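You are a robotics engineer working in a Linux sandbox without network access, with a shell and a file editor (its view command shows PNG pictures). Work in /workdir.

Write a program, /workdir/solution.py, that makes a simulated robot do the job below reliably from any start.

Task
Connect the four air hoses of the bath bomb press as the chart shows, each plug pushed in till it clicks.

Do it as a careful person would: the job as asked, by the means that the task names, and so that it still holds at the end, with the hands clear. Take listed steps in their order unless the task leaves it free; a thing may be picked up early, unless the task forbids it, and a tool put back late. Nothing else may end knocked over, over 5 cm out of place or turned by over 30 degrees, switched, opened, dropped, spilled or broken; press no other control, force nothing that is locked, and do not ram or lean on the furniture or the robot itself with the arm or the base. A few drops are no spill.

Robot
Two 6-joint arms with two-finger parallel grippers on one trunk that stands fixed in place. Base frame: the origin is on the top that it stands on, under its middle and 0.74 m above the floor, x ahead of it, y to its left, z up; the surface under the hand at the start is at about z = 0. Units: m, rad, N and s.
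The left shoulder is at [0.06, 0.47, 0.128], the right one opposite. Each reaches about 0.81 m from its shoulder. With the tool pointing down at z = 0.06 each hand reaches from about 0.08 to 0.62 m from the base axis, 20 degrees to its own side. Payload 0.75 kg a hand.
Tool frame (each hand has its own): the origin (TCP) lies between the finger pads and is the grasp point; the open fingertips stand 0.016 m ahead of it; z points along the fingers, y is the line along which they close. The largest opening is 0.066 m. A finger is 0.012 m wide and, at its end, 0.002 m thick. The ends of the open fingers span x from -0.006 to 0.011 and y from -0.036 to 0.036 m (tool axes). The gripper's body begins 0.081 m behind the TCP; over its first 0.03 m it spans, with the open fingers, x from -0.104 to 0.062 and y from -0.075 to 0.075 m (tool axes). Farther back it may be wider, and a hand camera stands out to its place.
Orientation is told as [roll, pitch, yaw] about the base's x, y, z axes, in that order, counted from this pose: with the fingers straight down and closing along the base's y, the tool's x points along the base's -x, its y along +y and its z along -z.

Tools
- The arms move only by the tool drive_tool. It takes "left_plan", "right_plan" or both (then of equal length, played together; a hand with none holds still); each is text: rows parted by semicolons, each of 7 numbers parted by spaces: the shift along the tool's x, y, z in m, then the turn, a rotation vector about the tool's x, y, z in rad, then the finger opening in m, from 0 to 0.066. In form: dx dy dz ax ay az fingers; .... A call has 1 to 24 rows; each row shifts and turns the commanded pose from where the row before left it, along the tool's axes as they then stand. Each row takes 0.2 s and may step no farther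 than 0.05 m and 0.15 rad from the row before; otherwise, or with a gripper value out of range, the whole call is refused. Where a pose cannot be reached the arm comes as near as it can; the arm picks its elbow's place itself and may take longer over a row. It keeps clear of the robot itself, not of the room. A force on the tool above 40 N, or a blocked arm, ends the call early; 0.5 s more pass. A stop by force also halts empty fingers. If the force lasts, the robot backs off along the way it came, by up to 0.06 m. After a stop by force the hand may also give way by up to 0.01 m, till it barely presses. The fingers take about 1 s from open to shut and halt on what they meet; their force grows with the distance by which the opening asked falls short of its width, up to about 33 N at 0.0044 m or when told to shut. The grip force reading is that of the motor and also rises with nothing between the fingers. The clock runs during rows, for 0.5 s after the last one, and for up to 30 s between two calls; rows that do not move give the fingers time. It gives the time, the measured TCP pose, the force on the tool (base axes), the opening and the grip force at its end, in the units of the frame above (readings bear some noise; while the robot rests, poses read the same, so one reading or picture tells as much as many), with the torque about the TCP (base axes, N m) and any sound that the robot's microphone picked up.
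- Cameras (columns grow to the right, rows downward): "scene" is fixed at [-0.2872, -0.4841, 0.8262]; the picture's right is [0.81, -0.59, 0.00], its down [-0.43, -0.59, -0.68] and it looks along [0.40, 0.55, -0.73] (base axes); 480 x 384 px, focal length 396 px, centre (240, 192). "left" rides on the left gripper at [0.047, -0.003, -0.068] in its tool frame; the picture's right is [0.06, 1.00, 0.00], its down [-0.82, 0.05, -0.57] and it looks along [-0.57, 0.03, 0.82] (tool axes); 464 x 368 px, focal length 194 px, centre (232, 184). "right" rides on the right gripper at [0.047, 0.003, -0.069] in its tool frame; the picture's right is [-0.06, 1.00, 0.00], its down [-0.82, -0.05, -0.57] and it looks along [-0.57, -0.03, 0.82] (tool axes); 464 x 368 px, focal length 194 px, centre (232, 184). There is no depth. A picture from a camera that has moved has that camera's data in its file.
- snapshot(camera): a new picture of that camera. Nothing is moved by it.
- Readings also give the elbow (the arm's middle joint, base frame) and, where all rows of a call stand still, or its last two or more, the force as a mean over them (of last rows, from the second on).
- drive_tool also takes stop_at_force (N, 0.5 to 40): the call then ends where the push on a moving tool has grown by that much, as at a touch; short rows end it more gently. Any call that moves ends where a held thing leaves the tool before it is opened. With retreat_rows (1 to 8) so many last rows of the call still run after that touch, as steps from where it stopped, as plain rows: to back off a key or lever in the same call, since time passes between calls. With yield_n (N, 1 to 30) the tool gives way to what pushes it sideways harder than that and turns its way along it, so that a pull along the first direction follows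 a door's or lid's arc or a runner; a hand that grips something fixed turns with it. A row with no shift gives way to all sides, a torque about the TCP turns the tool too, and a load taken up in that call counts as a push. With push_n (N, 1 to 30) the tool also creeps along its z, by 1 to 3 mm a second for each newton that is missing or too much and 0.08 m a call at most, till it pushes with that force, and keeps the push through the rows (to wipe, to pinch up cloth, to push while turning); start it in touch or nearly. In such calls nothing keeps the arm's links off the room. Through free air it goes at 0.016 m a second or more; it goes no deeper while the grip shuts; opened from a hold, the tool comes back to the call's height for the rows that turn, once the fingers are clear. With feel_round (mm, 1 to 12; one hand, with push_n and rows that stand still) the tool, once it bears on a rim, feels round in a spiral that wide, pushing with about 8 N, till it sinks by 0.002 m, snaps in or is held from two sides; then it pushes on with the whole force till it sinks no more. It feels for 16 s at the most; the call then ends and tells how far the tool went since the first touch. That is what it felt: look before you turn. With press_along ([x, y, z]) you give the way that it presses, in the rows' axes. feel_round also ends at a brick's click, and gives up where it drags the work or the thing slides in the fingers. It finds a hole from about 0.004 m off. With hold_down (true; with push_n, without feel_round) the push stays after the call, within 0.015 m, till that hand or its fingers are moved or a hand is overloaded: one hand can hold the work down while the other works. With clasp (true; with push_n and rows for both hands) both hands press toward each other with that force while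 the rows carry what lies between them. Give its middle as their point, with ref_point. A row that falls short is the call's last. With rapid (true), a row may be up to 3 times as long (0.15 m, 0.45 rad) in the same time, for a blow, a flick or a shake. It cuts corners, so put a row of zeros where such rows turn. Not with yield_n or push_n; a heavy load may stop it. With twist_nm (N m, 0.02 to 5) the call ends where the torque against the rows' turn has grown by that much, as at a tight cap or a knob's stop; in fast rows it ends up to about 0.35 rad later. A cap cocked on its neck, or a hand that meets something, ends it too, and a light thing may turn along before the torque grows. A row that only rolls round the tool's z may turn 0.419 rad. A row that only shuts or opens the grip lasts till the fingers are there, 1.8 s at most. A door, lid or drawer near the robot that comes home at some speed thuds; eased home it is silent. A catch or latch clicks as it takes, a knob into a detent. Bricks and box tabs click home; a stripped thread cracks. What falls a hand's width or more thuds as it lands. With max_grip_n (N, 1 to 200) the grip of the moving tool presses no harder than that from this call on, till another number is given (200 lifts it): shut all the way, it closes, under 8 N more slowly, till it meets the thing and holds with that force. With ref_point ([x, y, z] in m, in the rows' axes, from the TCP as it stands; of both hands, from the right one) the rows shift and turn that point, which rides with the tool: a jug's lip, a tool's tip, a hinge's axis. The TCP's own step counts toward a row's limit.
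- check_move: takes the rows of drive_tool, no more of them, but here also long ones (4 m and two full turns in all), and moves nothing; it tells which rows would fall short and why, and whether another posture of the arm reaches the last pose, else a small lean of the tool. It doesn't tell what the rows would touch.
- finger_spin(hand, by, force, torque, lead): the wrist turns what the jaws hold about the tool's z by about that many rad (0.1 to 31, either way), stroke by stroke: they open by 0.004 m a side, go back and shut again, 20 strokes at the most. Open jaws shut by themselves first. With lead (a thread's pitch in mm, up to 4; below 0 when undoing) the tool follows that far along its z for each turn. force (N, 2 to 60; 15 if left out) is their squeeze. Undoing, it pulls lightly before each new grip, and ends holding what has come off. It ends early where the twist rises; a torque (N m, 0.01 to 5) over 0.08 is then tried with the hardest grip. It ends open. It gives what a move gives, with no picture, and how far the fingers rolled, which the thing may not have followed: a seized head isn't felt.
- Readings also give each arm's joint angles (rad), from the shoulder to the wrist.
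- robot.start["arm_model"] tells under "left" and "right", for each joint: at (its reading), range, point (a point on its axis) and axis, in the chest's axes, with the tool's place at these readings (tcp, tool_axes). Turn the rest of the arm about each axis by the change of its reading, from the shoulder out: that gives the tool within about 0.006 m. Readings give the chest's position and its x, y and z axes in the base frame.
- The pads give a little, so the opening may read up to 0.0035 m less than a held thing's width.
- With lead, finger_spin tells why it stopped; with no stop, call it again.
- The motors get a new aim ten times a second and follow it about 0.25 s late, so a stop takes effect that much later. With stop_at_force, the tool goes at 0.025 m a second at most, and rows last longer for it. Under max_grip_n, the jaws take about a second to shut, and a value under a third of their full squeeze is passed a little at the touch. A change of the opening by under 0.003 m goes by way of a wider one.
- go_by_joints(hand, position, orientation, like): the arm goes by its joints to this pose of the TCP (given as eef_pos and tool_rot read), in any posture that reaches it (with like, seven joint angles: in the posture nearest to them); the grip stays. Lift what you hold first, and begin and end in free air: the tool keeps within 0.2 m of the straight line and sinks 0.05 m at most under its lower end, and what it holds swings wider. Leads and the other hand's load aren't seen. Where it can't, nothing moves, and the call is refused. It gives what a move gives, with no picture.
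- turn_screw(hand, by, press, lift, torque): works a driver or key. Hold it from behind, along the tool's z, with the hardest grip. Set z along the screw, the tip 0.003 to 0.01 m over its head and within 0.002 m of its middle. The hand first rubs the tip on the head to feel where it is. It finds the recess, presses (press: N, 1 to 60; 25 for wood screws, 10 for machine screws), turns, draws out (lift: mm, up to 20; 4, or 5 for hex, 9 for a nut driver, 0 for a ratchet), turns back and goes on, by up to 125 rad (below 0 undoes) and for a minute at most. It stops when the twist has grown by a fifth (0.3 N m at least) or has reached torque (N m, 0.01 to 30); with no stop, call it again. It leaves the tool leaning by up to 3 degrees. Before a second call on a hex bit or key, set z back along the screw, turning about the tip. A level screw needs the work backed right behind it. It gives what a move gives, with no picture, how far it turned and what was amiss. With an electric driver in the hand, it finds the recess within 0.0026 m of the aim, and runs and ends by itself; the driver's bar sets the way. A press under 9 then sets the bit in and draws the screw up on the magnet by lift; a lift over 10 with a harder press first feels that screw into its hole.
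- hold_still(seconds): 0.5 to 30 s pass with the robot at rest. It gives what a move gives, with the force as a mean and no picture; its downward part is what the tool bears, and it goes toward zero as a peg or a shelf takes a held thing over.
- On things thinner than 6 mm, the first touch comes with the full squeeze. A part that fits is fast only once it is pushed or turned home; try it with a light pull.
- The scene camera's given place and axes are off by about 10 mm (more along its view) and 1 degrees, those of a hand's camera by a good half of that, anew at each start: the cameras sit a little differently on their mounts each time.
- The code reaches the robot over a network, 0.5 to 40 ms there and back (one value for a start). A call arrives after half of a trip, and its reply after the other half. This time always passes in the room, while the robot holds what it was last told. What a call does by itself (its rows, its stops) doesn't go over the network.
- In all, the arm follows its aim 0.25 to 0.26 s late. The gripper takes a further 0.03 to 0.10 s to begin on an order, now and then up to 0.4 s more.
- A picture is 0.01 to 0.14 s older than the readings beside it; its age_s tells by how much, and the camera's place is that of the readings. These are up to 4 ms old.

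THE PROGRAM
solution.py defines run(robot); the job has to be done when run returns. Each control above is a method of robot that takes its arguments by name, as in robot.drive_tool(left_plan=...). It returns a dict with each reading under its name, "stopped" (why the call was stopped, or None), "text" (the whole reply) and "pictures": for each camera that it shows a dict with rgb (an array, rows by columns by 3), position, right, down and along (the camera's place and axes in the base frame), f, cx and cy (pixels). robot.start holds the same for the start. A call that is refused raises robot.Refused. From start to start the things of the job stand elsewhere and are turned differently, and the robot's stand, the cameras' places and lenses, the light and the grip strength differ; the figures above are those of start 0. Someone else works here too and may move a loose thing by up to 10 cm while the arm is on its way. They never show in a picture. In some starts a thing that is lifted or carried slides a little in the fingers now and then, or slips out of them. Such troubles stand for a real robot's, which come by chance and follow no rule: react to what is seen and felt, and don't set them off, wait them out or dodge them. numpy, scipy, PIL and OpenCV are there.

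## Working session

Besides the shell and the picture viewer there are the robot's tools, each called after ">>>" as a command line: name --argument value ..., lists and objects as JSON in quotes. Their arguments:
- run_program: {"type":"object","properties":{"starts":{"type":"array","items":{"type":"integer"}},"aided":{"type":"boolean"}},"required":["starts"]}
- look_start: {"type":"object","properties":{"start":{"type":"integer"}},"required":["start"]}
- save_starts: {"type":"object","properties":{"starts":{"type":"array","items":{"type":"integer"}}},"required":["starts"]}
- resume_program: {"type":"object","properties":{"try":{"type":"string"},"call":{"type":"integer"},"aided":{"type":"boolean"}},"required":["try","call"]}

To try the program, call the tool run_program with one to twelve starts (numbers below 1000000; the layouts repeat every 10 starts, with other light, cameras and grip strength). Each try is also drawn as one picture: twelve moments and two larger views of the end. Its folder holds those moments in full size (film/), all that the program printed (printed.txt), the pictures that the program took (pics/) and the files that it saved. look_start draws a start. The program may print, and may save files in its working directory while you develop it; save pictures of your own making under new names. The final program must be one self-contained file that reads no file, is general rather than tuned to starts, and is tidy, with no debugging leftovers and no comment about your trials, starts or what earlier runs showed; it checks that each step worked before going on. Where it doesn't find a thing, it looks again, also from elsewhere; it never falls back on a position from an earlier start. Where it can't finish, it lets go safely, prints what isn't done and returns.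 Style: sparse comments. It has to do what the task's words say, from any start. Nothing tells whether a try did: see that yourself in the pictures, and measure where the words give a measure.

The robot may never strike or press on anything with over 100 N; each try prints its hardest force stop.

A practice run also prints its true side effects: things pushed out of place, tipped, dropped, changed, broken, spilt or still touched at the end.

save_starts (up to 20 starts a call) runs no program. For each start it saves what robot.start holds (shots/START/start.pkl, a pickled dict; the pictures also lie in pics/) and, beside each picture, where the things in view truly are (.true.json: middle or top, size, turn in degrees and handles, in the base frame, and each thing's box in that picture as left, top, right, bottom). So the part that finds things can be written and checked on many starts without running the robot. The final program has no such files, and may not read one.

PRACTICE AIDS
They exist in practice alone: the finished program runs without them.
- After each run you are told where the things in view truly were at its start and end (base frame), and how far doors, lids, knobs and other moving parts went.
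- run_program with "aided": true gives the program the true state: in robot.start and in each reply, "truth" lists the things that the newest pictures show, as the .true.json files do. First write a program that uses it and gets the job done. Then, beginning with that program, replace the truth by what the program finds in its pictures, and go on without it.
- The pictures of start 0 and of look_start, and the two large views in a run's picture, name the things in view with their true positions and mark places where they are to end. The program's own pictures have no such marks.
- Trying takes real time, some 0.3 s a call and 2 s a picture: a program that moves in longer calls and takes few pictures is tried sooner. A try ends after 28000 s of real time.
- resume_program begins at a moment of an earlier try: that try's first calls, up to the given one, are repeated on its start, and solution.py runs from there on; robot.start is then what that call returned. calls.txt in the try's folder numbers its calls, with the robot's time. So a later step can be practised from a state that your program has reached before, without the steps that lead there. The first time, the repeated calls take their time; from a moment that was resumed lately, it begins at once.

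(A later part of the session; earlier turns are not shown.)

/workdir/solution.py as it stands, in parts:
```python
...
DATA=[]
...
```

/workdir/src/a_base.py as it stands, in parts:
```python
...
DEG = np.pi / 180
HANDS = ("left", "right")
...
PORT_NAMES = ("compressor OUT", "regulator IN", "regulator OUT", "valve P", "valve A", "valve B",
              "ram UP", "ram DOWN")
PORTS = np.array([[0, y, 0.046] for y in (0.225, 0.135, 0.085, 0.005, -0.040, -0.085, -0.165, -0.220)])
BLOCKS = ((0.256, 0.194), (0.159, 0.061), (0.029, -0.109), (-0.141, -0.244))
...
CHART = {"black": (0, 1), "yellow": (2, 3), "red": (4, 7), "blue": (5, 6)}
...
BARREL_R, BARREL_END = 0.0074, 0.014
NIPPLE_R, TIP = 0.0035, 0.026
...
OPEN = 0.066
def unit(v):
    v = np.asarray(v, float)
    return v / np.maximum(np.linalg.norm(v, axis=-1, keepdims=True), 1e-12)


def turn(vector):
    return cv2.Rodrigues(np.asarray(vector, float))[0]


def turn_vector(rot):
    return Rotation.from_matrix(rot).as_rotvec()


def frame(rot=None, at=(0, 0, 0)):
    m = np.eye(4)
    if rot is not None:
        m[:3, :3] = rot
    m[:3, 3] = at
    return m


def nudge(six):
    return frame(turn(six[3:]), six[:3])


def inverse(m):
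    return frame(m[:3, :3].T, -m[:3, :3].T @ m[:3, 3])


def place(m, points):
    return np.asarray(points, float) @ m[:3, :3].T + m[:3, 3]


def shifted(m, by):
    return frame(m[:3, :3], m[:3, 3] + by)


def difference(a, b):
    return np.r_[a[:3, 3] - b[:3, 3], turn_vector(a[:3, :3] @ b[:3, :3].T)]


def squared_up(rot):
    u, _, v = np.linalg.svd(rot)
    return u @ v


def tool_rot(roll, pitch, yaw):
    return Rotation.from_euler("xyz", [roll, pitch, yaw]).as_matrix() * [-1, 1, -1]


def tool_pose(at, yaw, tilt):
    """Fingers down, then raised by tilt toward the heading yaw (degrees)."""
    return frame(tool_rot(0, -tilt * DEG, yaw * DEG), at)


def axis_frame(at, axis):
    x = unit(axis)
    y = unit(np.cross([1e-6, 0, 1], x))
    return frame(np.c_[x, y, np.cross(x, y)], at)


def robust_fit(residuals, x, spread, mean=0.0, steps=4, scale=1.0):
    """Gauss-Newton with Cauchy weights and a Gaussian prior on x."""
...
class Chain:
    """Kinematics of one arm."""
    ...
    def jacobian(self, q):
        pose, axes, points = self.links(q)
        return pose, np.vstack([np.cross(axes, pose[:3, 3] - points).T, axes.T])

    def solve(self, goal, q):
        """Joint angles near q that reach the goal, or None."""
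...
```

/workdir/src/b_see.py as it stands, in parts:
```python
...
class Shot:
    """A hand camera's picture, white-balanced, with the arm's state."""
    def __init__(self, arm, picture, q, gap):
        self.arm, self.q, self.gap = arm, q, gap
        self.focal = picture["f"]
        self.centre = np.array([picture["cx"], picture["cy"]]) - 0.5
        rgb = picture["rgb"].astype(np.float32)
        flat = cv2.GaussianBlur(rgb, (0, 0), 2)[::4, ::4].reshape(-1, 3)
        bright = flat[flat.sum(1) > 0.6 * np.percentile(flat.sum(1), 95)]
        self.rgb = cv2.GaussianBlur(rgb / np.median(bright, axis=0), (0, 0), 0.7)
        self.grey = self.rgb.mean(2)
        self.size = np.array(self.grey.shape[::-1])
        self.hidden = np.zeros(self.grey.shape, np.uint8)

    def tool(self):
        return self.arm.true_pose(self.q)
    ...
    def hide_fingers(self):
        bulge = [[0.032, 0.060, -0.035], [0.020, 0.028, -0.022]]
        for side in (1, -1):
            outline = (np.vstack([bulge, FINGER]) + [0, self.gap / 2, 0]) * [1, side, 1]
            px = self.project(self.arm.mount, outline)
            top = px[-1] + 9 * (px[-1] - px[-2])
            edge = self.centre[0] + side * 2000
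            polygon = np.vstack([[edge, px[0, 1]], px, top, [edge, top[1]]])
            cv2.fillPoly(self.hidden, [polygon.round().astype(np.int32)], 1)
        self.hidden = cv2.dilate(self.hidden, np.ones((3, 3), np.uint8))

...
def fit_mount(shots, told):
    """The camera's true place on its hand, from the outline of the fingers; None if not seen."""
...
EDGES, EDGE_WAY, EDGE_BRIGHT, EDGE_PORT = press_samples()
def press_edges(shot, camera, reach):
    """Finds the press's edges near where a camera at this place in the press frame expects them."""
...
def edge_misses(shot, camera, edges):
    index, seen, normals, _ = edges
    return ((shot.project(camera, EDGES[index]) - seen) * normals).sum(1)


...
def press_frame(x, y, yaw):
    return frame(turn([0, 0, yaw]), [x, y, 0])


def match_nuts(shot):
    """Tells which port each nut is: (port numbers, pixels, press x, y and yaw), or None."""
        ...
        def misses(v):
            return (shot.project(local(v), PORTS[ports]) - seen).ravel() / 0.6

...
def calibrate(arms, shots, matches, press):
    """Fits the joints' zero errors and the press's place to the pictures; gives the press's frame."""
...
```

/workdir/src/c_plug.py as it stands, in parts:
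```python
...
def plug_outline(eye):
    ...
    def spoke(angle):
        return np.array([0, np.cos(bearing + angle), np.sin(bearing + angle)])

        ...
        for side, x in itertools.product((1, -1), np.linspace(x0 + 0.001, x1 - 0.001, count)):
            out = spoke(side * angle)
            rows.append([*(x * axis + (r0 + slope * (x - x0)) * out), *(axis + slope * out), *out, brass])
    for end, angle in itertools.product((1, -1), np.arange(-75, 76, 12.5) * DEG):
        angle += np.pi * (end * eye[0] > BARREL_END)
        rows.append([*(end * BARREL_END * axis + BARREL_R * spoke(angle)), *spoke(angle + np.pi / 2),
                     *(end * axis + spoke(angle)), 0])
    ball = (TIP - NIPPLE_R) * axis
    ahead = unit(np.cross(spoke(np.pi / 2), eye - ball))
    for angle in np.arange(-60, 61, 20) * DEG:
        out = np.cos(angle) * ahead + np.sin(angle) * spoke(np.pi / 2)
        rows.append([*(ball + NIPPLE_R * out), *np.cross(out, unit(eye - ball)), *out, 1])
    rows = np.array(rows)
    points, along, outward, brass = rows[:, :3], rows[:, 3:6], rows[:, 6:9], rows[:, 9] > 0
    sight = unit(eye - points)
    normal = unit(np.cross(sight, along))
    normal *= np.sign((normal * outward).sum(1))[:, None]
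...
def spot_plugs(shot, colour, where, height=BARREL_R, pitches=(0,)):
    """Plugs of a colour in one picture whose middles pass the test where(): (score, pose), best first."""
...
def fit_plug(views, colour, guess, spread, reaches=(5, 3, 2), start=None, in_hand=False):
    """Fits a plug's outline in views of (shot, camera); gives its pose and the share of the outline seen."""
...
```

```bash
cd /workdir; python3 - <<'E'
s=open('src/c_plug.py').read()
s=s.replace("ahead = unit(np.cross(spoke(np.pi / 2), eye - ball))","ahead = unit(np.cross(eye - ball, spoke(np.pi / 2)))")
open('src/c_plug.py','w').write(s)
s=open('src/a_base.py').read()
s=s.replace("[0, y, 0.046]","[0, y, 0.0455]")
s=s.replace('''def axis_frame(at, axis):''','''def heading(pose):
    return np.arctan2(-pose[0, 1], pose[1, 1])


def wrapped(angle):
    return (angle + np.pi) % (2 * np.pi) - np.pi


def axis_frame(at, axis):''')
open('src/a_base.py','w').write(s)
E
cat > src/d_arm.py <<'E'


class Stuck(Exception):
    """A move could not be planned or did not get through."""


class Arm:
    """One arm: its calibration, and moves that allow for its soft, sticking joints."""
    STICTION = np.array([0.0058, 0.0095, 0.0085, 0.0035, 0.003, 0.005])
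    STIFFNESS = np.array([72.0, 140, 180, 65, 60, 30])

    def __init__(self, robot, hand):
        self.robot, self.hand, self.side = robot, hand, 1 if hand == "left" else -1
        self.chain = Chain(robot.start, hand)
        self.offsets = np.zeros(12)
        self.clicks = 0
        self.read(robot.start)
        picture = robot.start["pictures"].get(hand) or robot.snapshot(camera=hand)["pictures"][hand]
        axes = squared_up(np.c_[picture["right"], picture["down"], picture["along"]])
        self.mount = inverse(self.chain.pose(self.q)) @ frame(axes, picture["position"])
        self.aim, self.way, self.opening = self.q, np.zeros(6), min(self.gap, OPEN)

    def read(self, reply):
        told = frame(tool_rot(*reply[self.hand + "_tool_rot"]), reply[self.hand + "_eef_pos"])
        rough = np.array(reply[self.hand + "_joint angles"])[Chain.JOINTS]
        fine = self.chain.solve(told, rough)
        self.q = fine if fine is not None and np.abs(fine - rough).max() < 0.05 else rough
        self.gap = reply[self.hand + "_finger_gap"]
        self.force = np.array(reply[self.hand + "_contact_force"])
        self.listen(reply)

    def listen(self, reply):
        self.clicks += any(word in str(reply.get("heard")) for word in ("snap", "click"))

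    def true_pose(self, q):
        return self.chain.pose(q + self.offsets[:6]) @ nudge(self.offsets[6:])

    def tool(self):
        return self.true_pose(self.q)

    def joints_for(self, pose, near):
        q = self.chain.solve(pose @ inverse(nudge(self.offsets[6:])), near + self.offsets[:6])
        return None if q is None else q - self.offsets[:6]

    def within_limits(self, q, margin):
        return q is not None and ((q > self.chain.limits[:, 0] + margin) & (q < self.chain.limits[:, 1] - margin)).all()

    def posture(self, pose):
        """Joint angles of the elbow-up posture at this pose, or None."""
        out = pose[:3, 3] - 0.2 * pose[:3, 2] - self.chain.points[0]
        swing = np.arctan2(-self.side * out[1], out[0])
        q = self.joints_for(pose, np.array([swing, 0.2, 1.6, 0, 1.4, swing + self.side * heading(pose)]))
        if q is not None:
            q[5] = wrapped(q[5])
        return q if self.within_limits(q, 0.08) and q[4] > 0.2 else None

    def look(self):
        reply = self.robot.snapshot(camera=self.hand)
        self.listen(reply)
        shot = Shot(self, reply["pictures"][self.hand], self.q, self.gap)
        shot.hide_fingers()
        return shot

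    def rows(self, aims):
        poses = [self.chain.pose(q) for q in [self.aim, *aims]]
        steps = [inverse(a) @ b for a, b in zip(poses, poses[1:])]
        return {self.hand + "_plan": "; ".join(
            " ".join(f"{v:.6f}" for v in (*s[:3, 3], *turn_vector(s[:3, :3]), self.opening)) for s in steps)}

    def send(self, aims):
        """Plays rows through these joint angles, and one at rest."""
        rows, last = [], self.aim
        for q in aims:
            move = difference(self.chain.pose(q), self.chain.pose(last))
            count = int(max(np.linalg.norm(move[:3]) / 0.044, np.linalg.norm(move[3:]) / 0.135)) + 1
            rows += [last + (q - last) * (k + 1) / count for k in range(count)]
            last = q
        rows.append(last)
        for first in range(0, len(rows), 24):
            reply = self.robot.drive_tool(**self.rows(rows[first:first + 24]))
            self.read(reply)
            self.aim = rows[first:first + 24][-1]
            if reply["stopped"]:
                self.aim = self.q
                raise Stuck(reply["stopped"])

    def route(self, poses, q=None, step=0.03):
        """Joint angles along straight lines through the poses; None if they leave the arm's reach."""
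        q = self.q if q is None else q
        path, start = [], self.true_pose(q)
        for pose in poses:
            end = self.posture(pose)
            if end is None:
                return None
            spin = self.side * (end[5] - q[5] - end[0] + q[0])
            spin += wrapped(heading(pose) - heading(start) - spin)
            lean = turn_vector(turn([0, 0, -spin]) @ pose[:3, :3] @ start[:3, :3].T)
            move = pose[:3, 3] - start[:3, 3]
            count = int(max(np.linalg.norm(move) / step, np.hypot(spin, np.linalg.norm(lean)) / 0.12)) + 1
            for share in np.arange(1, count + 1) / count:
                rot = turn([0, 0, spin * share]) @ turn(lean * share) @ start[:3, :3]
                q = self.joints_for(frame(rot, start[:3, 3] + move * share), q)
                if not self.within_limits(q, 0.02):
                    return None
                path.append(q)
            start = pose
        return path

    def clears_itself(self, path):
        some = [path[k] for k in np.unique(np.linspace(0, len(path) - 1, 24).round().astype(int))]
        try:
            return not self.robot.check_move(**self.rows(some)).get(self.hand + " hand would fall short")
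        except self.robot.Refused:
            return False

    def follow(self, path):
        before = self.q
        self.send(path)
        late = path[-1] - (path[-3] if len(path) > 2 else before)
        self.take_stock(np.where(np.abs(late) > 0.012, np.sign(late), 0), 0.5)
        if np.abs(self.q - path[-1]).max() > 0.06:
            raise Stuck("the arm fell short")

    def take_stock(self, moved, trust):
        """Corrects the record of the command: a joint that has moved trails it by its stiction."""
        lag = np.clip(self.aim - self.q, -self.STICTION, self.STICTION)
        self.aim = self.q + np.where(moved, lag + trust * (moved * self.STICTION - lag), lag)
        self.way = np.where(moved, moved, self.way)

    def creep(self, pose, tries=1, within=0.0007):
        """Short, exact steps: each joint is aimed beyond its goal by as much as it sticks."""
        for _ in range(tries):
            goal, before = self.joints_for(pose, self.q), self.q
            if not self.within_limits(goal, 0):
                raise Stuck("out of reach")
            way = np.sign(goal - before)
            lead = way * self.STICTION * np.where(way == self.way, 1, 0.75)
            aim = np.where(np.abs(goal - before) > 0.0006, goal + lead, self.aim)
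            self.send([(self.aim + aim) / 2, aim])
            self.take_stock(np.where(np.abs(self.q - before) > 0.0012, np.sign(self.q - before), 0), 1)
            if np.linalg.norm(self.tool()[:3, 3] - pose[:3, 3]) < within:
                return

    def bear(self, move, force):
        """Shifts the command by a small move, and by the give of the joints under more force."""
        jac = self.chain.jacobian(self.q + self.offsets[:6])[1]
        self.send([self.aim + np.linalg.solve(jac, move) + jac[:3].T @ force / self.STIFFNESS])

    def grip(self, opening):
        self.opening = opening
        self.send([self.aim] * 2)
E
cat > src/e_job.py <<'E'


def gripper_points():
    """Points on the half-open gripper's hull, in the tool frame."""
    edges = [((0.009, 0.019, 0.016), (0.026, 0.038, -0.05)), ((-0.001, 0.019, 0.016), (-0.026, 0.038, -0.05)),
             ((0.025, 0, -0.079), (0.025, 0.075, -0.079)), ((-0.022, 0, -0.079), (-0.022, 0.075, -0.079)),
             ((-0.104, 0.022, -0.098), (-0.117, 0.022, -0.12)), ((0.055, 0.012, -0.062), (0.062, 0.02, -0.09))]
    points = np.vstack([np.linspace(a, b, 7) for a, b in edges])
    return np.vstack([points, points * [1, -1, 1]])


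GRIPPER = gripper_points()
PRESS_BOXES = (((-0.004, -0.265, -1), (1, 0.265, 0.077)), ((0.04, -0.265, -1), (1, 0.265, 0.14)),
               ((0.05, -0.265, -1), (1, -0.115, 0.295)), ((0.15, -1, -1), (1, 1, 1)))
TILT, TRAVEL_Z, PICK_OPENING = 25, 0.11, 0.030


def grasp_pose(plug, skew, tilt):
    """The tool's pose round a lying plug, the jaws turned by skew, the fingertips just off the table."""
    pose = tool_pose(plug[:3, 3], np.arctan2(plug[1, 0], plug[0, 0]) / DEG + skew, tilt)
    depth = (0.0054 - 0.0057 * np.sin(tilt * DEG)) / np.cos(tilt * DEG)
    return pose @ frame(at=[-0.0035, 0, depth - 0.0165])


def between_jaws(held):
    """A plug's pose in the tool frame once the jaws have centred it and turned it square."""
    x = unit(held[:3, 0] * [1, 0, 1])
    y = np.array([0, -np.sign(x[0]), 0])
    return frame(np.c_[x, y, np.cross(x, y)], held[:3, 3] * [1, 0, 1])


def holds_plug(arm):
    return 0.0115 < arm.gap < 0.0158


class Job:
    def __init__(self, robot):
        self.arms = [Arm(robot, hand) for hand in HANDS]
        self.press = None
        self.seated = set()
        self.lying = {colour: [] for colour in CHART}
        self.misses = []

    def clear(self, arm, path):
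        """Whether the gripper keeps off the press and the seated plugs all along the path."""
        if self.press is None:
            return True
        boxes = PRESS_BOXES + tuple((PORTS[k] - [0.045, 0.01, 0.01], PORTS[k] + 0.01) for k in self.seated)
        points = np.vstack([place(inverse(self.press) @ arm.true_pose(q), GRIPPER) for q in path])
        return not any(((points > low) & (points < high)).all(1).any() for low, high in boxes)

    def way_over(self, start, goal):
        """Poses that lead up from start, round the robot's post and down to goal."""
        up, over = (shifted(pose, [0, 0, max(TRAVEL_Z - pose[2, 3], 0)]) for pose in (start, goal))
        line = np.linspace(up[:3, 3], over[:3, 3], 9)[1:-1]
        nearest = line[np.hypot(*line[:, :2].T).argmin()]
        via = []
        if np.hypot(*nearest[:2]) < min(0.14, np.hypot(*up[:2, 3]), np.hypot(*over[:2, 3])) - 0.01:
            via = [frame(up[:3, :3], [0.16, *nearest[1:]])]
        poses = [start, up, *via, over, goal]
        return [b for a, b in zip(poses, poses[1:]) if np.abs(a - b).max() > 1e-6] or [goal]

    def path_to(self, arm, goal):
        path = arm.route(self.way_over(arm.tool(), goal))
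        return path if path and self.clear(arm, path[1:] or path) and arm.clears_itself(path) else None

    def travel(self, arm, goal):
        self.make_room(arm)
        path = self.path_to(arm, goal)
        if path is None:
            raise Stuck("no clear way")
        arm.follow(path)

    def shift(self, arm, *poses):
        path = arm.route(poses)
        if path is None:
            raise Stuck("out of reach")
        arm.follow(path)

    def park(self, arm):
        here, home = arm.tool(), tool_pose([0.2, 0.37 * arm.side, 0.27], 0, 0)
        if np.linalg.norm(here[:3, 3] - home[:3, 3]) > 0.03:
            self.shift(arm, frame(here[:3, :3], [np.clip(here[0, 3], 0.14, 0.2), here[1, 3], max(here[2, 3], 0.15)]), home)

    def make_room(self, arm):
        self.park(self.arms[arm is self.arms[0]])

    def survey(self):
        """Calibrates cameras and joints on the press, and notes where the plugs lie."""
        shots = []
        for arm in self.arms:
            arm.opening = OPEN
            self.park(arm)
        for arm in self.arms:
            own = []
            self.make_room(arm)
            for x, y, z, yaw, tilt in ((0.17, 0.2, 0.2, -15, 35), (0.2, 0.22, 0.1, -20, 35), (0.19, 0.13, 0.13, -15, 45),
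                                       (0.2, 0.1, 0.1, 25, 30), (0.2, 0.02, 0.13, -20, 35), (0.14, 0, 0.14, 0, -10),
                                       (0.14, 0.18, 0.17, 0, -10)):
                self.shift(arm, tool_pose([x, y * arm.side, z], yaw * arm.side, tilt))
                own.append(arm.look())
            mount = fit_mount(own, arm.mount)
            arm.mount = arm.mount if mount is None else mount
            for shot in own:
                shot.hide_fingers()
            shots += own
        matches = [match_nuts(shot) for shot in shots]
        if not any(matches):
            raise Stuck("the press was not seen")
        self.press = calibrate(self.arms, shots, matches, press_frame(*np.median([m[2] for m in matches if m], axis=0)))
        for shot, colour in itertools.product(shots[5:7] + shots[12:14], CHART):
            self.note_plugs(shot, colour)

    def loose_plugs(self, shot, colour, near=None):
        back, eye = inverse(self.press), shot.camera()[:3, 3]
        seated = [place(self.press, PORTS[k] - [BARREL_END, 0, 0]) for k in CHART[colour] if k in self.seated]

        def where(middles):
            local = place(back, middles)
            good = (local[:, 0] < -0.004) | (np.abs(local[:, 1]) > 0.265)
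            for spot in seated:
                good &= np.linalg.norm(np.cross(unit(middles - eye), spot - eye), axis=1) > 0.014
            return good if near is None else good & (np.linalg.norm(middles - near, axis=1) < 0.02)

        return spot_plugs(shot, colour, where)

    def note_plugs(self, shot, colour):
        """Adds the plugs in a picture to those known, keeping the likeliest."""
        kept = []
        for score, pose in sorted(self.lying[colour] + self.loose_plugs(shot, colour), key=lambda p: -p[0]):
            if score > 0.6 and all(np.linalg.norm(pose[:3, 3] - p[:3, 3]) > 0.013 for _, p in kept):
                kept.append((score, pose))
        self.lying[colour] = kept[:len(self.free_ports(colour))]

    def free_ports(self, colour):
        return [k for k in CHART[colour] if k not in self.seated]

    def find(self, colour):
        """Looks down at the table, first where the colour was last seen, till its loose plugs show."""
        hints = [pose[:3, 3] for _, pose in self.lying[colour]] or [place(self.press, PORTS[CHART[colour][0]] - [0.12, 0, 0])]
        hint = np.mean(hints, axis=0)
        self.lying[colour] = []
        spots = [(x, y) for x in (0.13, 0.19) for y in np.arange(-0.33, 0.34, 0.165)]
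        spots.sort(key=lambda s: np.hypot(s[0] - hint[0], s[1] - hint[1]))
        for x, y in [(np.clip(hint[0] + 0.01, 0.13, 0.19), np.clip(hint[1], -0.3, 0.3))] + spots:
            for arm in sorted(self.arms, key=lambda a: np.linalg.norm(a.tool()[:2, 3] - [x, y]) - a.side * y):
                try:
                    self.travel(arm, tool_pose([x, y, 0.14], 0, -5))
                except Stuck:
                    continue
                self.note_plugs(arm.look(), colour)
                break
            if sum(score > 0.75 for score, _ in self.lying[colour]) == len(self.free_ports(colour)):
                break
        return [pose for _, pose in self.lying[colour]]

    def port_pose(self, port, held, depth):
        """The tool's pose with the held plug's tip this deep in the port."""
        return self.press @ frame(at=PORTS[port] + [depth - TIP, 0, 0]) @ inverse(held)

    def choose(self, colour, plugs):
        """The best (arm, plug, skew, port) that the arm can carry out, or None."""
        options, ports = [], self.free_ports(colour)
        for plug, arm, skew, port in itertools.product(plugs, self.arms, (0, -10, 10, -20, 20, -30, 30), ports):
            grasp = grasp_pose(plug, skew, TILT)
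            seat = self.port_pose(port, between_jaws(inverse(grasp) @ plug), TIP - BARREL_END)
            q0, q1 = arm.posture(grasp), arm.posture(seat)
            if q0 is None or q1 is None or not self.clear(arm, [q0, q1]):
                continue
            to_left = max(place(inverse(plug), other[:3, 3])[1] for other in plugs) < 1e-6
            cost = (skew / 20) ** 2 + 0.8 * abs(q1[5] - q0[5]) + 4 * np.linalg.norm(seat[:2, 3] - arm.chain.points[0, :2])
            cost += (len(ports) == 2) * (0.7 * to_left + 2 * (to_left != (port == ports[0])))
            cost += sum(1.5 + (a is arm) + (s == skew) for a, s, at in self.misses if np.linalg.norm(at - plug[:3, 3]) < 0.015)
            options.append((cost, arm, plug, skew, port, grasp, seat))
        for _, arm, plug, skew, port, grasp, seat in sorted(options, key=lambda o: o[0]):
            front = shifted(seat, -0.05 * self.press[:3, 0])
            path = arm.route(self.way_over(arm.tool(), grasp) + self.way_over(grasp, front) + [seat])
            if path and self.clear(arm, path):
                self.make_room(arm)
                if arm.clears_itself(path):
                    return arm, plug, skew, port
        return None

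    def pick(self, arm, colour, plug, skew, tilt=TILT):
        """Takes the plug from the table; gives its pose in the tool frame, or None."""
        arm.opening = PICK_OPENING
        self.travel(arm, shifted(grasp_pose(plug, skew, tilt), [0, 0, 0.05]))
        shot = arm.look()
        seen = self.loose_plugs(shot, colour, plug[:3, 3])
        seen = [p for score, p in seen if p[:3, 0] @ plug[:3, 0] > 0.85]
        if not seen:
            return None
        plug, views = min(seen, key=lambda p: np.linalg.norm(p[:3, 3] - plug[:3, 3])), []
        guess, spread = plug, [0.004, 0.004, 0.0015, 0.06, 0.15]
        for height in (0.022, 0.008):
            views.append((shot, shot.camera()))
            plug, share = fit_plug(views, colour, guess, spread, start=plug)
            if share < 0.4:
                return None
            arm.creep(shifted(grasp_pose(plug, skew, tilt), [0, 0, height]), 2, 0.002)
            shot = arm.look()
        plug, share = fit_plug(views + [(shot, shot.camera())], colour, guess, spread, start=plug)
        arm.creep(grasp_pose(plug, skew, tilt))
        held = between_jaws(inverse(arm.tool()) @ plug)
        arm.grip(0)
        return held if holds_plug(arm) else None

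    def see_held(self, arm, shot, colour, held):
        """The held plug's pose in the tool frame, from a picture."""
        if not holds_plug(arm):
            raise Stuck("the plug has left the fingers")
        pose, share = fit_plug([(shot, arm.mount)], colour, held, [0.002, 0.0004, 0.0015, 0.1, 0.02], in_hand=True)
        return pose

    def see_port(self, shot, port):
        """Corrects the press's place from the nut of one port."""
        camera = inverse(self.press) @ shot.camera()
        x = np.zeros(3)
        for reach in (6, 3, 2):
            index, seen, normals, facing = press_edges(shot, shifted(camera, -x), reach)
            own = EDGE_PORT[index] == port
            edges = index[own], seen[own], normals[own], facing
            if own.sum() < 6:
                return None
            x = robust_fit(lambda v: edge_misses(shot, shifted(camera, -v), edges) / 0.5, x, [0.001, 0.003, 0.002], scale=reach)
        return self.press[:3, :3] @ x

    def insert(self, arm, colour, port, held):
        """Lines the held plug up with the port and pushes it home; True once it has clicked."""
        axis = self.press[:3, 0]
        self.shift(arm, *self.way_over(arm.tool(), self.port_pose(port, held, -0.04)))
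        for aside in (0, 0.0015, -0.0015):
            arm.creep(shifted(self.port_pose(port, held, -0.02), [0, 0, -0.002]), 2, 0.002)
            shot = arm.look()
            held, error = self.see_held(arm, shot, colour, held), self.see_port(shot, port)
            if error is None:
                raise Stuck("the port was not seen")

            def at(depth):
                return shifted(self.port_pose(port, held, depth), error + [0, 0, aside])

            if not self.clear(arm, [arm.joints_for(at(TIP - BARREL_END), arm.q)]):
                return False
            arm.creep(at(-0.011))
            arm.creep(at(-0.003), 2, 0.0012)
            if self.push_home(arm, at(0), axis):
                return True
            self.shift(arm, at(-0.03))
        return False

    def push_home(self, arm, mouth, axis):
        """Raises the push step by step, keeping the hand on the port's axis, till the click."""
        clicks, before = arm.clicks, arm.q
        arm.creep(shifted(mouth, 0.002 * axis))
        push, last = 0, (arm.tool()[:3, 3] - mouth[:3, 3]) @ axis
        while arm.clicks == clicks and push < 27 and -arm.force @ axis < 33:
            miss = difference(mouth, arm.tool())
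            depth = -miss[:3] @ axis
            if push >= 9 and depth < 0.0025 or depth > 0.018 or not holds_plug(arm):
                break
            miss[:3] += axis * (2 * depth - last)
            arm.bear(miss * [1, 1, 1, 0.7, 0.7, 0.7], 2.25 * axis)
            push, last = push + 2.25, depth
        arm.send([arm.q])
        if arm.clicks == clicks:
            return False
        home = arm.tool()
        arm.bear(np.zeros(6), -9 * axis)
        fast = (home[:3, 3] - arm.tool()[:3, 3]) @ axis < 0.003
        arm.send([arm.q])
        return fast

    def let_go(self, arm):
        arm.grip(PICK_OPENING)
        here = arm.tool()
        self.shift(arm, shifted(here, [0, 0, 0.015]) @ frame(at=[0, 0, -0.04]))

    def connect(self, colour):
        """One attempt at one plug of this colour."""
        plugs = self.find(colour)
        choice = self.choose(colour, plugs)
        if choice is None:
            raise Stuck("no plug in reach")
        arm, plug, skew, port = choice
        self.misses.append((arm, skew, plug[:3, 3]))
        held = self.pick(arm, colour, plug, skew)
        if held is not None and self.insert(arm, colour, port, held):
            self.seated.add(port)
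            self.lying[colour] = [p for p in self.lying[colour] if p[1] is not plug]
            print(f"{colour} plug clicked into {PORT_NAMES[port]}")
        self.let_go(arm)


def run(robot):
    job = Job(robot)
    job.survey()
    for colour in CHART:
        for _ in range(4):
            if job.free_ports(colour):
                try:
                    job.connect(colour)
                except Stuck as trouble:
                    print(f"{colour} hose: {trouble}")
                    for arm in job.arms:
                        if arm.opening == 0:
                            job.let_go(arm)
    for arm in job.arms:
        job.park(arm)
E
python3 - <<'E'
s=open('/workdir/src/b_see.py').read()
s=s.replace("""        self.hidden = np.zeros(self.grey.shape, np.uint8)

    def tool""","""        self.hide_fingers()

    def tool""")
s=s.replace("""        bulge = [[0.032""","""        self.hidden = np.zeros(self.grey.shape, np.uint8)
        bulge = [[0.032""")
open('/workdir/src/b_see.py','w').write(s)
s=open('/workdir/src/d_arm.py').read()
s=s.replace("""        shot = Shot(self, reply["pictures"][self.hand], self.q, self.gap)
        shot.hide_fingers()
        return shot
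""","""        return Shot(self, reply["pictures"][self.hand], self.q, self.gap)
""")
open('/workdir/src/d_arm.py','w').write(s)
E
cat > dev/hooks.py <<'E'

import pickle,traceback,time
LOGF=open('log.txt','w'); SH=[]; DATA=[]; G={'truth':[],'t':0,'n':0}
np.set_printoptions(precision=1,suppress=True,linewidth=200)
def log(*a): print('%d'%G['n'],*a,file=LOGF,flush=True)
def e6(a,b): return difference(a,b)*[1e3,1e3,1e3,57.3,57.3,57.3]
def pp(p): return None if p is None else '(%.1f %.1f %.1f y%.0f p%.1f)'%(*p[:3,3]*1e3,np.arctan2(p[1,0],p[0,0])/DEG,np.arcsin(p[2,0])/DEG)
def ph(p): return None if p is None else '(x%.1f y%.1f z%.1f tilt%.1f yaw%.1f)'%(*p[:3,3]*1e3,np.arcsin(p[2,0])/DEG,np.arcsin(p[1,0])/DEG)
def tr(c): return [(*[int(round(v*1e3)) for v in t['centre']],int((t['yaw']+270)%360-180),t['tilt']) for t in G['truth'] if t['name']==c+' hose plug']
class Spy:
    def __init__(s,r): s.r=r;s.start=r.start;s.Refused=r.Refused
    def __getattr__(s,n):
        def f(**k):
            r=getattr(s.r,n)(**k);G['n']+=1
            if n=='snapshot' and 'truth' in r: G['truth']=r['truth']
            if r.get('heard'): log('HEARD',r['heard'])
            if r.get('stopped'): log('STOPPED',r['stopped'])
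            for h in HANDS:
                if r.get(h+' hand would fall short'): log('  short',h,r[h+' hand would fall short'][-130:])
            return r
        return f
def wrap(cls,name,after=None,before=None):
    f=getattr(cls,name) if cls else globals()[name]
    def g(*a,**k):
        if before: before(*a,**k)
        r=f(*a,**k)
        if after: after(r,*a,**k)
        return r
    setattr(cls,name,g) if cls else globals().__setitem__(name,g)
def kept(s,arm):
    J=G['job'];SH.append(dict(tag='%d %s'%(G['n'],traceback.extract_stack()[-3].name),rgb=s.rgb.astype(np.float16),q=s.q,hand=arm.hand,cam=s.camera(),tool=s.tool(),mount=arm.mount,gap=s.gap,P=J.press,focal=s.focal,centre=s.centre,truth=G['truth'],colour=G.get('colour'),seated=set(J.seated)));s.rec=SH[-1];s.idx=len(SH)-1
wrap(Arm,'look',kept)
def fitted(r,views,colour,guess,*a,in_hand=False,**k):
    s=views[-1][0];s.rec['plug']=s.tool()@r[0] if in_hand else r[0];s.rec['guess']=guess;s.rec['in_hand']=in_hand
    log('  fit #%d'%s.idx,ph(r[0])+' from '+ph(guess)+' '+pp(s.rec['plug']) if in_hand else pp(r[0]),'%.2f'%r[1],tr(colour))
wrap(None,'fit_plug',fitted)
wrap(Job,'__init__',lambda r,s,*a:G.update(job=s))
wrap(Job,'survey',lambda r,s:log('press',pp(s.press),[a.offsets[:6]/DEG for a in s.arms],[a.offsets[6:9]*1e3 for a in s.arms],{c:['%.2f'%x+pp(p) for x,p in v] for c,v in s.lying.items()}))
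wrap(Job,'find',lambda r,s,c:log('find #%d'%(len(SH)-1),c,['%.2f'%x+pp(p) for x,p in s.lying[c]],tr(c)),lambda s,c:G.update(colour=c))
wrap(Job,'choose',lambda r,s,*a:log('choose',r and (r[0].hand,pp(r[1]),*r[2:])))
wrap(Job,'pick',lambda r,s,arm,*a,**k:log('pick',ph(r),arm.gap,arm.force))
wrap(Job,'see_port',lambda r,s,*a:log('  port',None if r is None else r*1e3))
wrap(Job,'insert',lambda r,s,*a:log('insert',r))
def pushing(s,arm,mouth,axis): G['mouth']=mouth;log('  at mouth',e6(arm.tool(),mouth))
wrap(Job,'push_home',lambda r,*a:log('  pushed',r),pushing)
wrap(Arm,'bear',lambda r,s,m,f:log('    bear',e6(s.tool(),G['mouth']),s.force))
wrap(Arm,'send',lambda r,s,aims:DATA.append((s.hand,traceback.extract_stack()[-3].name,s.aim.copy(),s.q.copy(),s.force)))
wrap(Arm,'creep',lambda r,s,p,*a:log('    creep',e6(s.tool(),p),s.force))
_print=print
_run=run
def run(robot):
    global print
    def print(*a,**k):
        if k: return _print(*a,**k)
        log('PRINT',*a)
    t0=time.process_time()
    try: _run(Spy(robot))
    except Exception: log(traceback.format_exc());_print('CRASH')
    finally:
        pickle.dump(SH,open('shots.pkl','wb'));pickle.dump(DATA,open('data.pkl','wb'));_print('seated',len(G['job'].seated),'cpu %.0f'%(time.process_time()-t0))
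E
echo 'cd /workdir; cat src/*.py dev/hooks.py > solution.py; python3 -m pyflakes solution.py 2>/dev/null; python3 -c "import ast;ast.parse(open(\"solution.py\").read())"' > dev/mk.sh; bash dev/mk.sh
```

```text
(no output)
```

>>> run_program --starts '[6]' --aided true

```text
start 6: the program ran to its end; ended at 317 s after 277 calls; force stops 0; side effects: none; picture: runs/013_start6/film.png
truly, at the start (base frame, m): black air hose middle [0.139, 0.051, 0.005]; black hose plug middle [0.155, 0.169, 0.007], turned -15.0 degrees; black hose plug middle [0.193, 0.159, 0.007], turned -15.0 degrees; yellow air hose middle [0.175, -0.038, 0.006]; yellow hose plug middle [0.204, 0.076, 0.007], turned -22.0 degrees; yellow hose plug middle [0.241, 0.061, 0.007], turned -22.0 degrees; red air hose middle [0.134, 0.01, 0.004]; red hose plug middle [0.063, 0.142, 0.007], turned 22.0 degrees; red hose plug middle [0.101, 0.156, 0.007], turned 21.0 degrees; blue air hose middle [0.197, -0.298, 0.003]; blue hose plug middle [0.091, -0.296, 0.007], turned 80.0 degrees; blue hose plug middle [0.1, -0.254, 0.007], turned 78.0 degrees; kitchen roll middle [0.434, 0.49, 0.115], turned 110.0 degrees; bath bomb press middle [0.411, 0.084, 0.144], turned -93.0 degrees
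truly, at the end (base frame, m): black air hose middle [0.268, 0.197, 0.042]; black hose plug middle [0.319, 0.225, 0.045], turned -93.0 degrees; yellow air hose middle [0.224, 0.096, 0.02]; yellow hose plug middle [0.316, 0.175, 0.045], turned -94.0 degrees; yellow hose plug middle [0.311, 0.095, 0.045], turned -93.0 degrees; red air hose middle [0.2, 0.09, 0.013]; red hose plug middle [0.307, 0.05, 0.045], turned 90.0 degrees; red hose plug middle [0.111, 0.227, 0.008], turned 39.0 degrees; blue air hose middle [0.205, -0.043, 0.023]; blue hose plug middle [0.306, 0.005, 0.046], turned -94.0 degrees; blue hose plug middle [0.299, -0.074, 0.045], turned -94.0 degrees; kitchen roll middle [0.434, 0.49, 0.115], turned 110.0 degrees; bath bomb press middle [0.411, 0.084, 0.144], turned -93.0 degrees; box lid middle [0.444, 0.64, 0.057], turned -95.0 degrees; gift box middle [0.444, 0.64, 0.029], turned -95.0 degrees
seated 7 cpu 18
```

```bash
cd /workdir; cut -c1-260 runs/013_start6/log.txt | head -75; grep -v "bear\|creep\|fit" runs/013_start6/log.txt | tail -n +14 | cut -c1-220
```

```text
31 press (325.1 85.4 0.0 y-4 p0.0) [array([-0. , -0.2, -0. ,  2.4, -1.6,  0.8]), array([-0.3, -0. ,  0.2, -1.1,  1.4, -0.4])] [array([-0.1,  0.9, -0.7]), array([-0.2, -0.2, -0.8])] {'black': ['0.96(195.0 157.5 7.4 y75 p0.0)', '0.96(157.5 168.0 7.4 y75 p0.0)'],
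35 find #14 black ['0.96(196.5 156.0 7.4 y75 p0.0)', '0.95(157.5 166.5 7.4 y75 p0.0)'] [(155, 169, 7, 75, 90), (193, 159, 7, 75, 90)]
36 choose ('left', '(196.5 156.0 7.4 y75 p0.0)', 0, 1)
39   fit #15 (194.9 154.9 5.8 y74 p2.5) 0.95 [(155, 169, 7, 75, 90), (193, 159, 7, 75, 90)]
40     creep [ 1.3 -0.2  0.5 -0.  -0.1  0.1] [ 0.3 -1.2  2.8]
41   fit #16 (195.0 154.8 6.3 y74 p2.4) 0.93 [(155, 169, 7, 75, 90), (193, 159, 7, 75, 90)]
42     creep [-0.1  0.9 -0.7  0.   0.  -0.1] [ 1.2 -0.8  2.8]
43   fit #17 (195.0 154.6 6.6 y74 p2.1) 0.94 [(155, 169, 7, 75, 90), (193, 159, 7, 75, 90)]
44     creep [-0.1 -0.1 -0.   0.2 -0.1  0. ] [ 0.9 -0.6  4.8]
45 pick (x3.4 y-0.0 z13.2 tilt23.1 yaw-0.0) 0.0136 [0.  0.  3.5]
47     creep [ 0.   1.  -0.8 -0.1 -0.   0.2] [-4.6  5.2  0.5]
48   fit #18 (x2.8 y-0.0 z13.9 tilt20.2 yaw0.5) from (x3.4 y-0.0 z13.2 tilt23.1 yaw-0.0) (289.9 224.3 42.4 y-3 p2.9) 0.92 [(151, 176, 8, 63, 90), (287, 228, 43, -3, 90)]
48   port [ 1.  -0.3 -0.5]
49     creep [-0.9  0.8 -0.3  0.4  0.1 -0.2] [-4.3  5.  -0.2]
50     creep [-0.5 -0.4 -0.4 -0.   0.   0.3] [-4.8  5.1  0.5]
50   at mouth [-3.5 -0.2 -0.4 -0.   0.   0.3]
51     creep [-0.9  0.5 -0.9 -0.   0.3 -0.3] [-5.2  4.8  1.6]
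52     bear [ 2.2 -0.1 -0.5 -0.1 -0.  -0.1] [-5.6  4.2 -2.1]
53     bear [ 3.3 -0.2 -0.6 -0.2 -0.  -0.1] [-8.8  5.  -1.7]
54     bear [ 5.2 -0.4 -0.6 -0.2 -0.   0.3] [-7.7  3.3 -4.3]
55     bear [ 6.7 -0.4 -0.2 -0.1  0.3 -0.1] [-12.    5.2  -7.2]
56     bear [ 7.3 -0.7  0.1 -0.1  0.2  0. ] [-13.8   3.   -4.1]
57     bear [ 8.3 -0.7  0.2 -0.2  0.2  0.1] [-18.3   6.3  -4.4]
58     bear [10.4 -1.1  0.1  0.1 -0.1  0.1] [-17.8   4.4  -7.1]
59 HEARD snap
59     bear [12.3 -1.4  0.3 -0.1 -0.   0.1] [-19.    2.3  -6.9]
61     bear [12.4 -0.4  0.1 -0.1 -0.1  0.2] [11.3 -4.2  1. ]
62   pushed True
62 insert True
62 PRINT black plug clicked into regulator IN
67 find #19 black ['0.99(154.5 174.0 7.4 y60 p0.0)'] [(151, 176, 8, 62, 90), (319, 225, 46, -12, 89)]
68 choose ('left', '(154.5 174.0 7.4 y60 p0.0)', 0, 0)
71   fit #20 (152.7 173.3 6.0 y61 p1.9) 0.95 [(151, 176, 8, 62, 90), (319, 225, 46, -12, 89)]
72     creep [-1.  -0.1  0.1  0.2 -0.  -0.1] [ 1.7 -0.9  3.9]
73   fit #21 (152.7 173.0 6.5 y61 p2.1) 0.95 [(151, 176, 8, 62, 90), (319, 225, 46, -12, 89)]
74     creep [ 0.9  0.6 -0.3  0.2 -0.2 -0.1] [ 0.3 -1.5  3.6]
75   fit #22 (152.6 172.9 6.9 y61 p2.2) 0.92 [(151, 176, 8, 62, 90), (319, 225, 46, -12, 89)]
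76     creep [-0.1  0.8 -0.3  0.   0.1  0.2] [0.5 0.9 5.4]
77 pick (x3.9 y-0.0 z12.6 tilt22.8 yaw-0.0) 0.0136 [ 0.5 -1.4  5.2]
79     creep [ 0.   0.6 -0.6 -0.2  0.1  0.2] [-4.7  3.4 -0.1]
80   fit #23 (x2.8 y-0.1 z13.8 tilt21.2 yaw1.2) from (x3.9 y-0.0 z12.6 tilt22.8 yaw-0.0) (297.1 313.5 42.3 y-3 p1.5) 0.86 [(292, 317, 43, -6, 88), (319, 225, 45, -11, 89)]
80   port [ 1.  -0.2 -0.4]
81     creep [-0.4 -0.4 -0.1  0.3  0.3 -0. ] [-5.6  2.4 -1.4]
82     creep [-0.4 -0.6  0.6  0.1 -0.  -0.1] [-5.3  2.3 -0.1]
82   at mouth [-3.3 -0.3  0.6  0.1 -0.  -0.1]
83     creep [-0.2 -0.   0.1 -0.5 -0.1 -0. ] [-6.3  3.1  1.7]
84     bear [ 3.6 -0.3  0.3 -0.2  0.   0.1] [-7.   1.4  1.7]
85     bear [ 5.8 -0.5  0.2  0.  -0.1 -0.1] [-7.6  1.4  0.5]
86     bear [ 7.4 -0.9 -0.1 -0.2 -0.2  0.3] [-13.6   4.1   3.1]
87     bear [ 8.5 -0.9 -0.2 -0.1 -0.3 -0. ] [-18.9   4.7   2.1]
88     bear [11.  -1.1 -0.2  0.   0.1 -0.1] [-18.3   4.8  -1. ]
89 HEARD snap
89     bear [12.3 -1.2 -0.  -0.   0.2 -0.2] [-24.8   6.    1.9]
91     bear [12.4 -0.5 -0.2  0.2  0.2 -0.2] [11.  -1.7 -0.7]
92   pushed True
92 insert True
92 PRINT black plug clicked into compressor OUT
97 find #24 yellow ['1.00(252.0 61.5 7.4 y38 p0.0)', '0.89(222.0 87.0 7.4 y30 p0.0)'] [(224, 93, 8, 33, 90), (251, 66, 8, 41, 90)]
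98 choose ('left', '(252.0 61.5 7.4 y38 p0.0)', 0, 3)
101   fit #25 (252.0 61.9 6.3 y41 p2.5) 1.00 [(224, 93, 8, 33, 90), (251, 66, 8, 41, 90)]
103     creep [ 5.5  3.6 -3.6  0.5 -0.   0.4] [  2.5 -11.1  -1.6]
104   fit #26 (251.7 61.7 6.8 y41 p2.0) 0.98 [(224, 93, 8, 33, 90), (251, 66, 8, 41, 90)]
106     creep [ 1.9  0.5 -0.1  0.1  0.1  0.1] [-3.6  9.8  1.7]
107   fit #27 (251.6 61.5 7.1 y41 p0.8) 0.98 [(224, 93, 8, 33, 90), (251, 66, 8, 41, 90)]
108     creep [ 0.3  0.2  0.   0.2 -0.3 -0. ] [ 1.1 -1.7  2.5]
109 pick (x3.9 y0.0 z13.0 tilt24.6 yaw0.0) 0.0136 [ 1.5 -4.8  5.2]
111     creep [-0.6  1.3 -0.4 -0.1  0.2 -0.2] [-3.4  7.7  1.3]
112   fit #28 (x3.2 y-0.1 z12.3 tilt26.0 yaw0.6) from (x3.9 y0.0 z13.0 tilt24.6 yaw0.0) (279.3 94.9 44.1 y-4 p-1.6) 0.98 [(242, 113, 8, 31, 90), (278, 99, 44, -4, 89)]
112   port [ 1.2 -0.7 -0.3]
113     creep [-0.6 -0.8 -0.3 -0.2  0.2  0.2] [-3.6  5.7  1.3]
114     creep [ 0.4 -0.2 -0.5  0.3 -0.3 -0.2] [-4.   7.   0.6]
114   at mouth [-2.6  0.1 -0.5  0.3 -0.3 -0.2]
115     creep [-1.6  0.4 -0.6  0.1  0.  -0.2] [-4.9  7.   0.2]
116     bear [ 1.9 -0.1 -0.4 -0.3  0.3  0.2] [-5.4  5.6 -0.7]
117     bear [ 3.  -0.2 -0.3 -0.   0.3  0.1] [-8.5  6.4 -0.3]
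80   port [ 1.  -0.2 -0.4]
82   at mouth [-3.3 -0.3  0.6  0.1 -0.  -0.1]
89 HEARD snap
92   pushed True
92 insert True
92 PRINT black plug clicked into compressor OUT
97 find #24 yellow ['1.00(252.0 61.5 7.4 y38 p0.0)', '0.89(222.0 87.0 7.4 y30 p0.0)'] [(224, 93, 8, 33, 90), (251, 66, 8, 41, 90)]
98 choose ('left', '(252.0 61.5 7.4 y38 p0.0)', 0, 3)
109 pick (x3.9 y0.0 z13.0 tilt24.6 yaw0.0) 0.0136 [ 1.5 -4.8  5.2]
112   port [ 1.2 -0.7 -0.3]
114   at mouth [-2.6  0.1 -0.5  0.3 -0.3 -0.2]
121 HEARD snap
124   pushed True
124 insert True
124 PRINT yellow plug clicked into valve P
129 find #29 yellow ['0.96(246.0 112.5 7.4 y30 p0.0)'] [(246, 117, 8, 33, 90), (311, 95, 45, -3, 91)]
130 choose ('left', '(246.0 112.5 7.4 y30 p0.0)', 0, 2)
140 pick (x3.9 y-0.0 z13.0 tilt24.2 yaw0.0) 0.0136 [-0.9  1.1  3. ]
143   port [ 1.  -0.3 -0.3]
146   at mouth [-4.3  0.5 -0.6  0.2  0.2  0.3]
154 HEARD snap
157   pushed True
157 insert True
157 PRINT yellow plug clicked into regulator OUT
165 find #35 red ['1.00(94.5 190.5 7.4 y-165 p0.0)', '0.75(123.0 219.0 7.4 y112 p0.0)'] [(91, 192, 9, 47, 84), (119, 218, 8, 116, 90)]
166 choose ('left', '(94.5 190.5 7.4 y-165 p0.0)', 0, 4)
176 pick (x3.2 y-0.0 z12.9 tilt30.3 yaw0.0) 0.0136 [ 2.5 -2.2  3.7]
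181   port [ 1.3 -0.6 -0.3]
183   at mouth [-2.5  0.3 -0.4 -0.4  0.2  0. ]
191 HEARD snap
194   pushed True
194 insert True
194 PRINT red plug clicked into valve A
199 find #40 red ['1.00(115.5 223.5 7.4 y128 p0.0)'] [(307, 50, 46, -174, 89), (111, 227, 8, 129, 90)]
199 choose None
199 PRINT red hose: no plug in reach
202 find #41 red ['1.00(115.5 223.5 7.4 y128 p0.0)'] [(307, 50, 46, -174, 89), (111, 227, 8, 129, 90)]
202 choose None
202 PRINT red hose: no plug in reach
205 find #42 red ['1.00(114.0 225.0 7.4 y128 p0.0)'] [(307, 50, 46, -174, 89), (111, 227, 8, 129, 90)]
205 choose None
205 PRINT red hose: no plug in reach
209 find #43 blue ['1.00(90.0 -297.0 7.4 y165 p0.0)', '1.00(99.0 -255.0 7.4 y165 p0.0)'] [(91, -296, 7, 170, 90), (100, -254, 7, 168, 90)]
210 choose ('right', '(99.0 -255.0 7.4 y165 p0.0)', 0, 6)
220 pick (x3.7 y0.0 z13.8 tilt22.7 yaw0.0) 0.0136 [-1.7 -2.5 11.5]
225   port [ 0.7 -0.1 -0.6]
227   at mouth [-3.6 -0.2 -0.6  0.  -0.1 -0.4]
234 HEARD snap
237   pushed True
237 insert True
237 PRINT blue plug clicked into ram UP
242 find #48 blue ['1.00(81.0 -301.5 7.4 y-135 p0.0)'] [(82, -301, 8, -134, 90), (299, -74, 46, -5, 89)]
243 choose ('right', '(81.0 -301.5 7.4 y-135 p0.0)', 0, 5)
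253 pick (x4.0 y0.0 z12.5 tilt24.6 yaw-0.0) 0.0136 [1.1 0.1 2.7]
258   port [0.8 0.1 0. ]
261   at mouth [-4.5 -2.  -7.7 -1.2  0.2  0. ]
271 HEARD snap
274   pushed True
274 insert True
274 PRINT blue plug clicked into valve B
```

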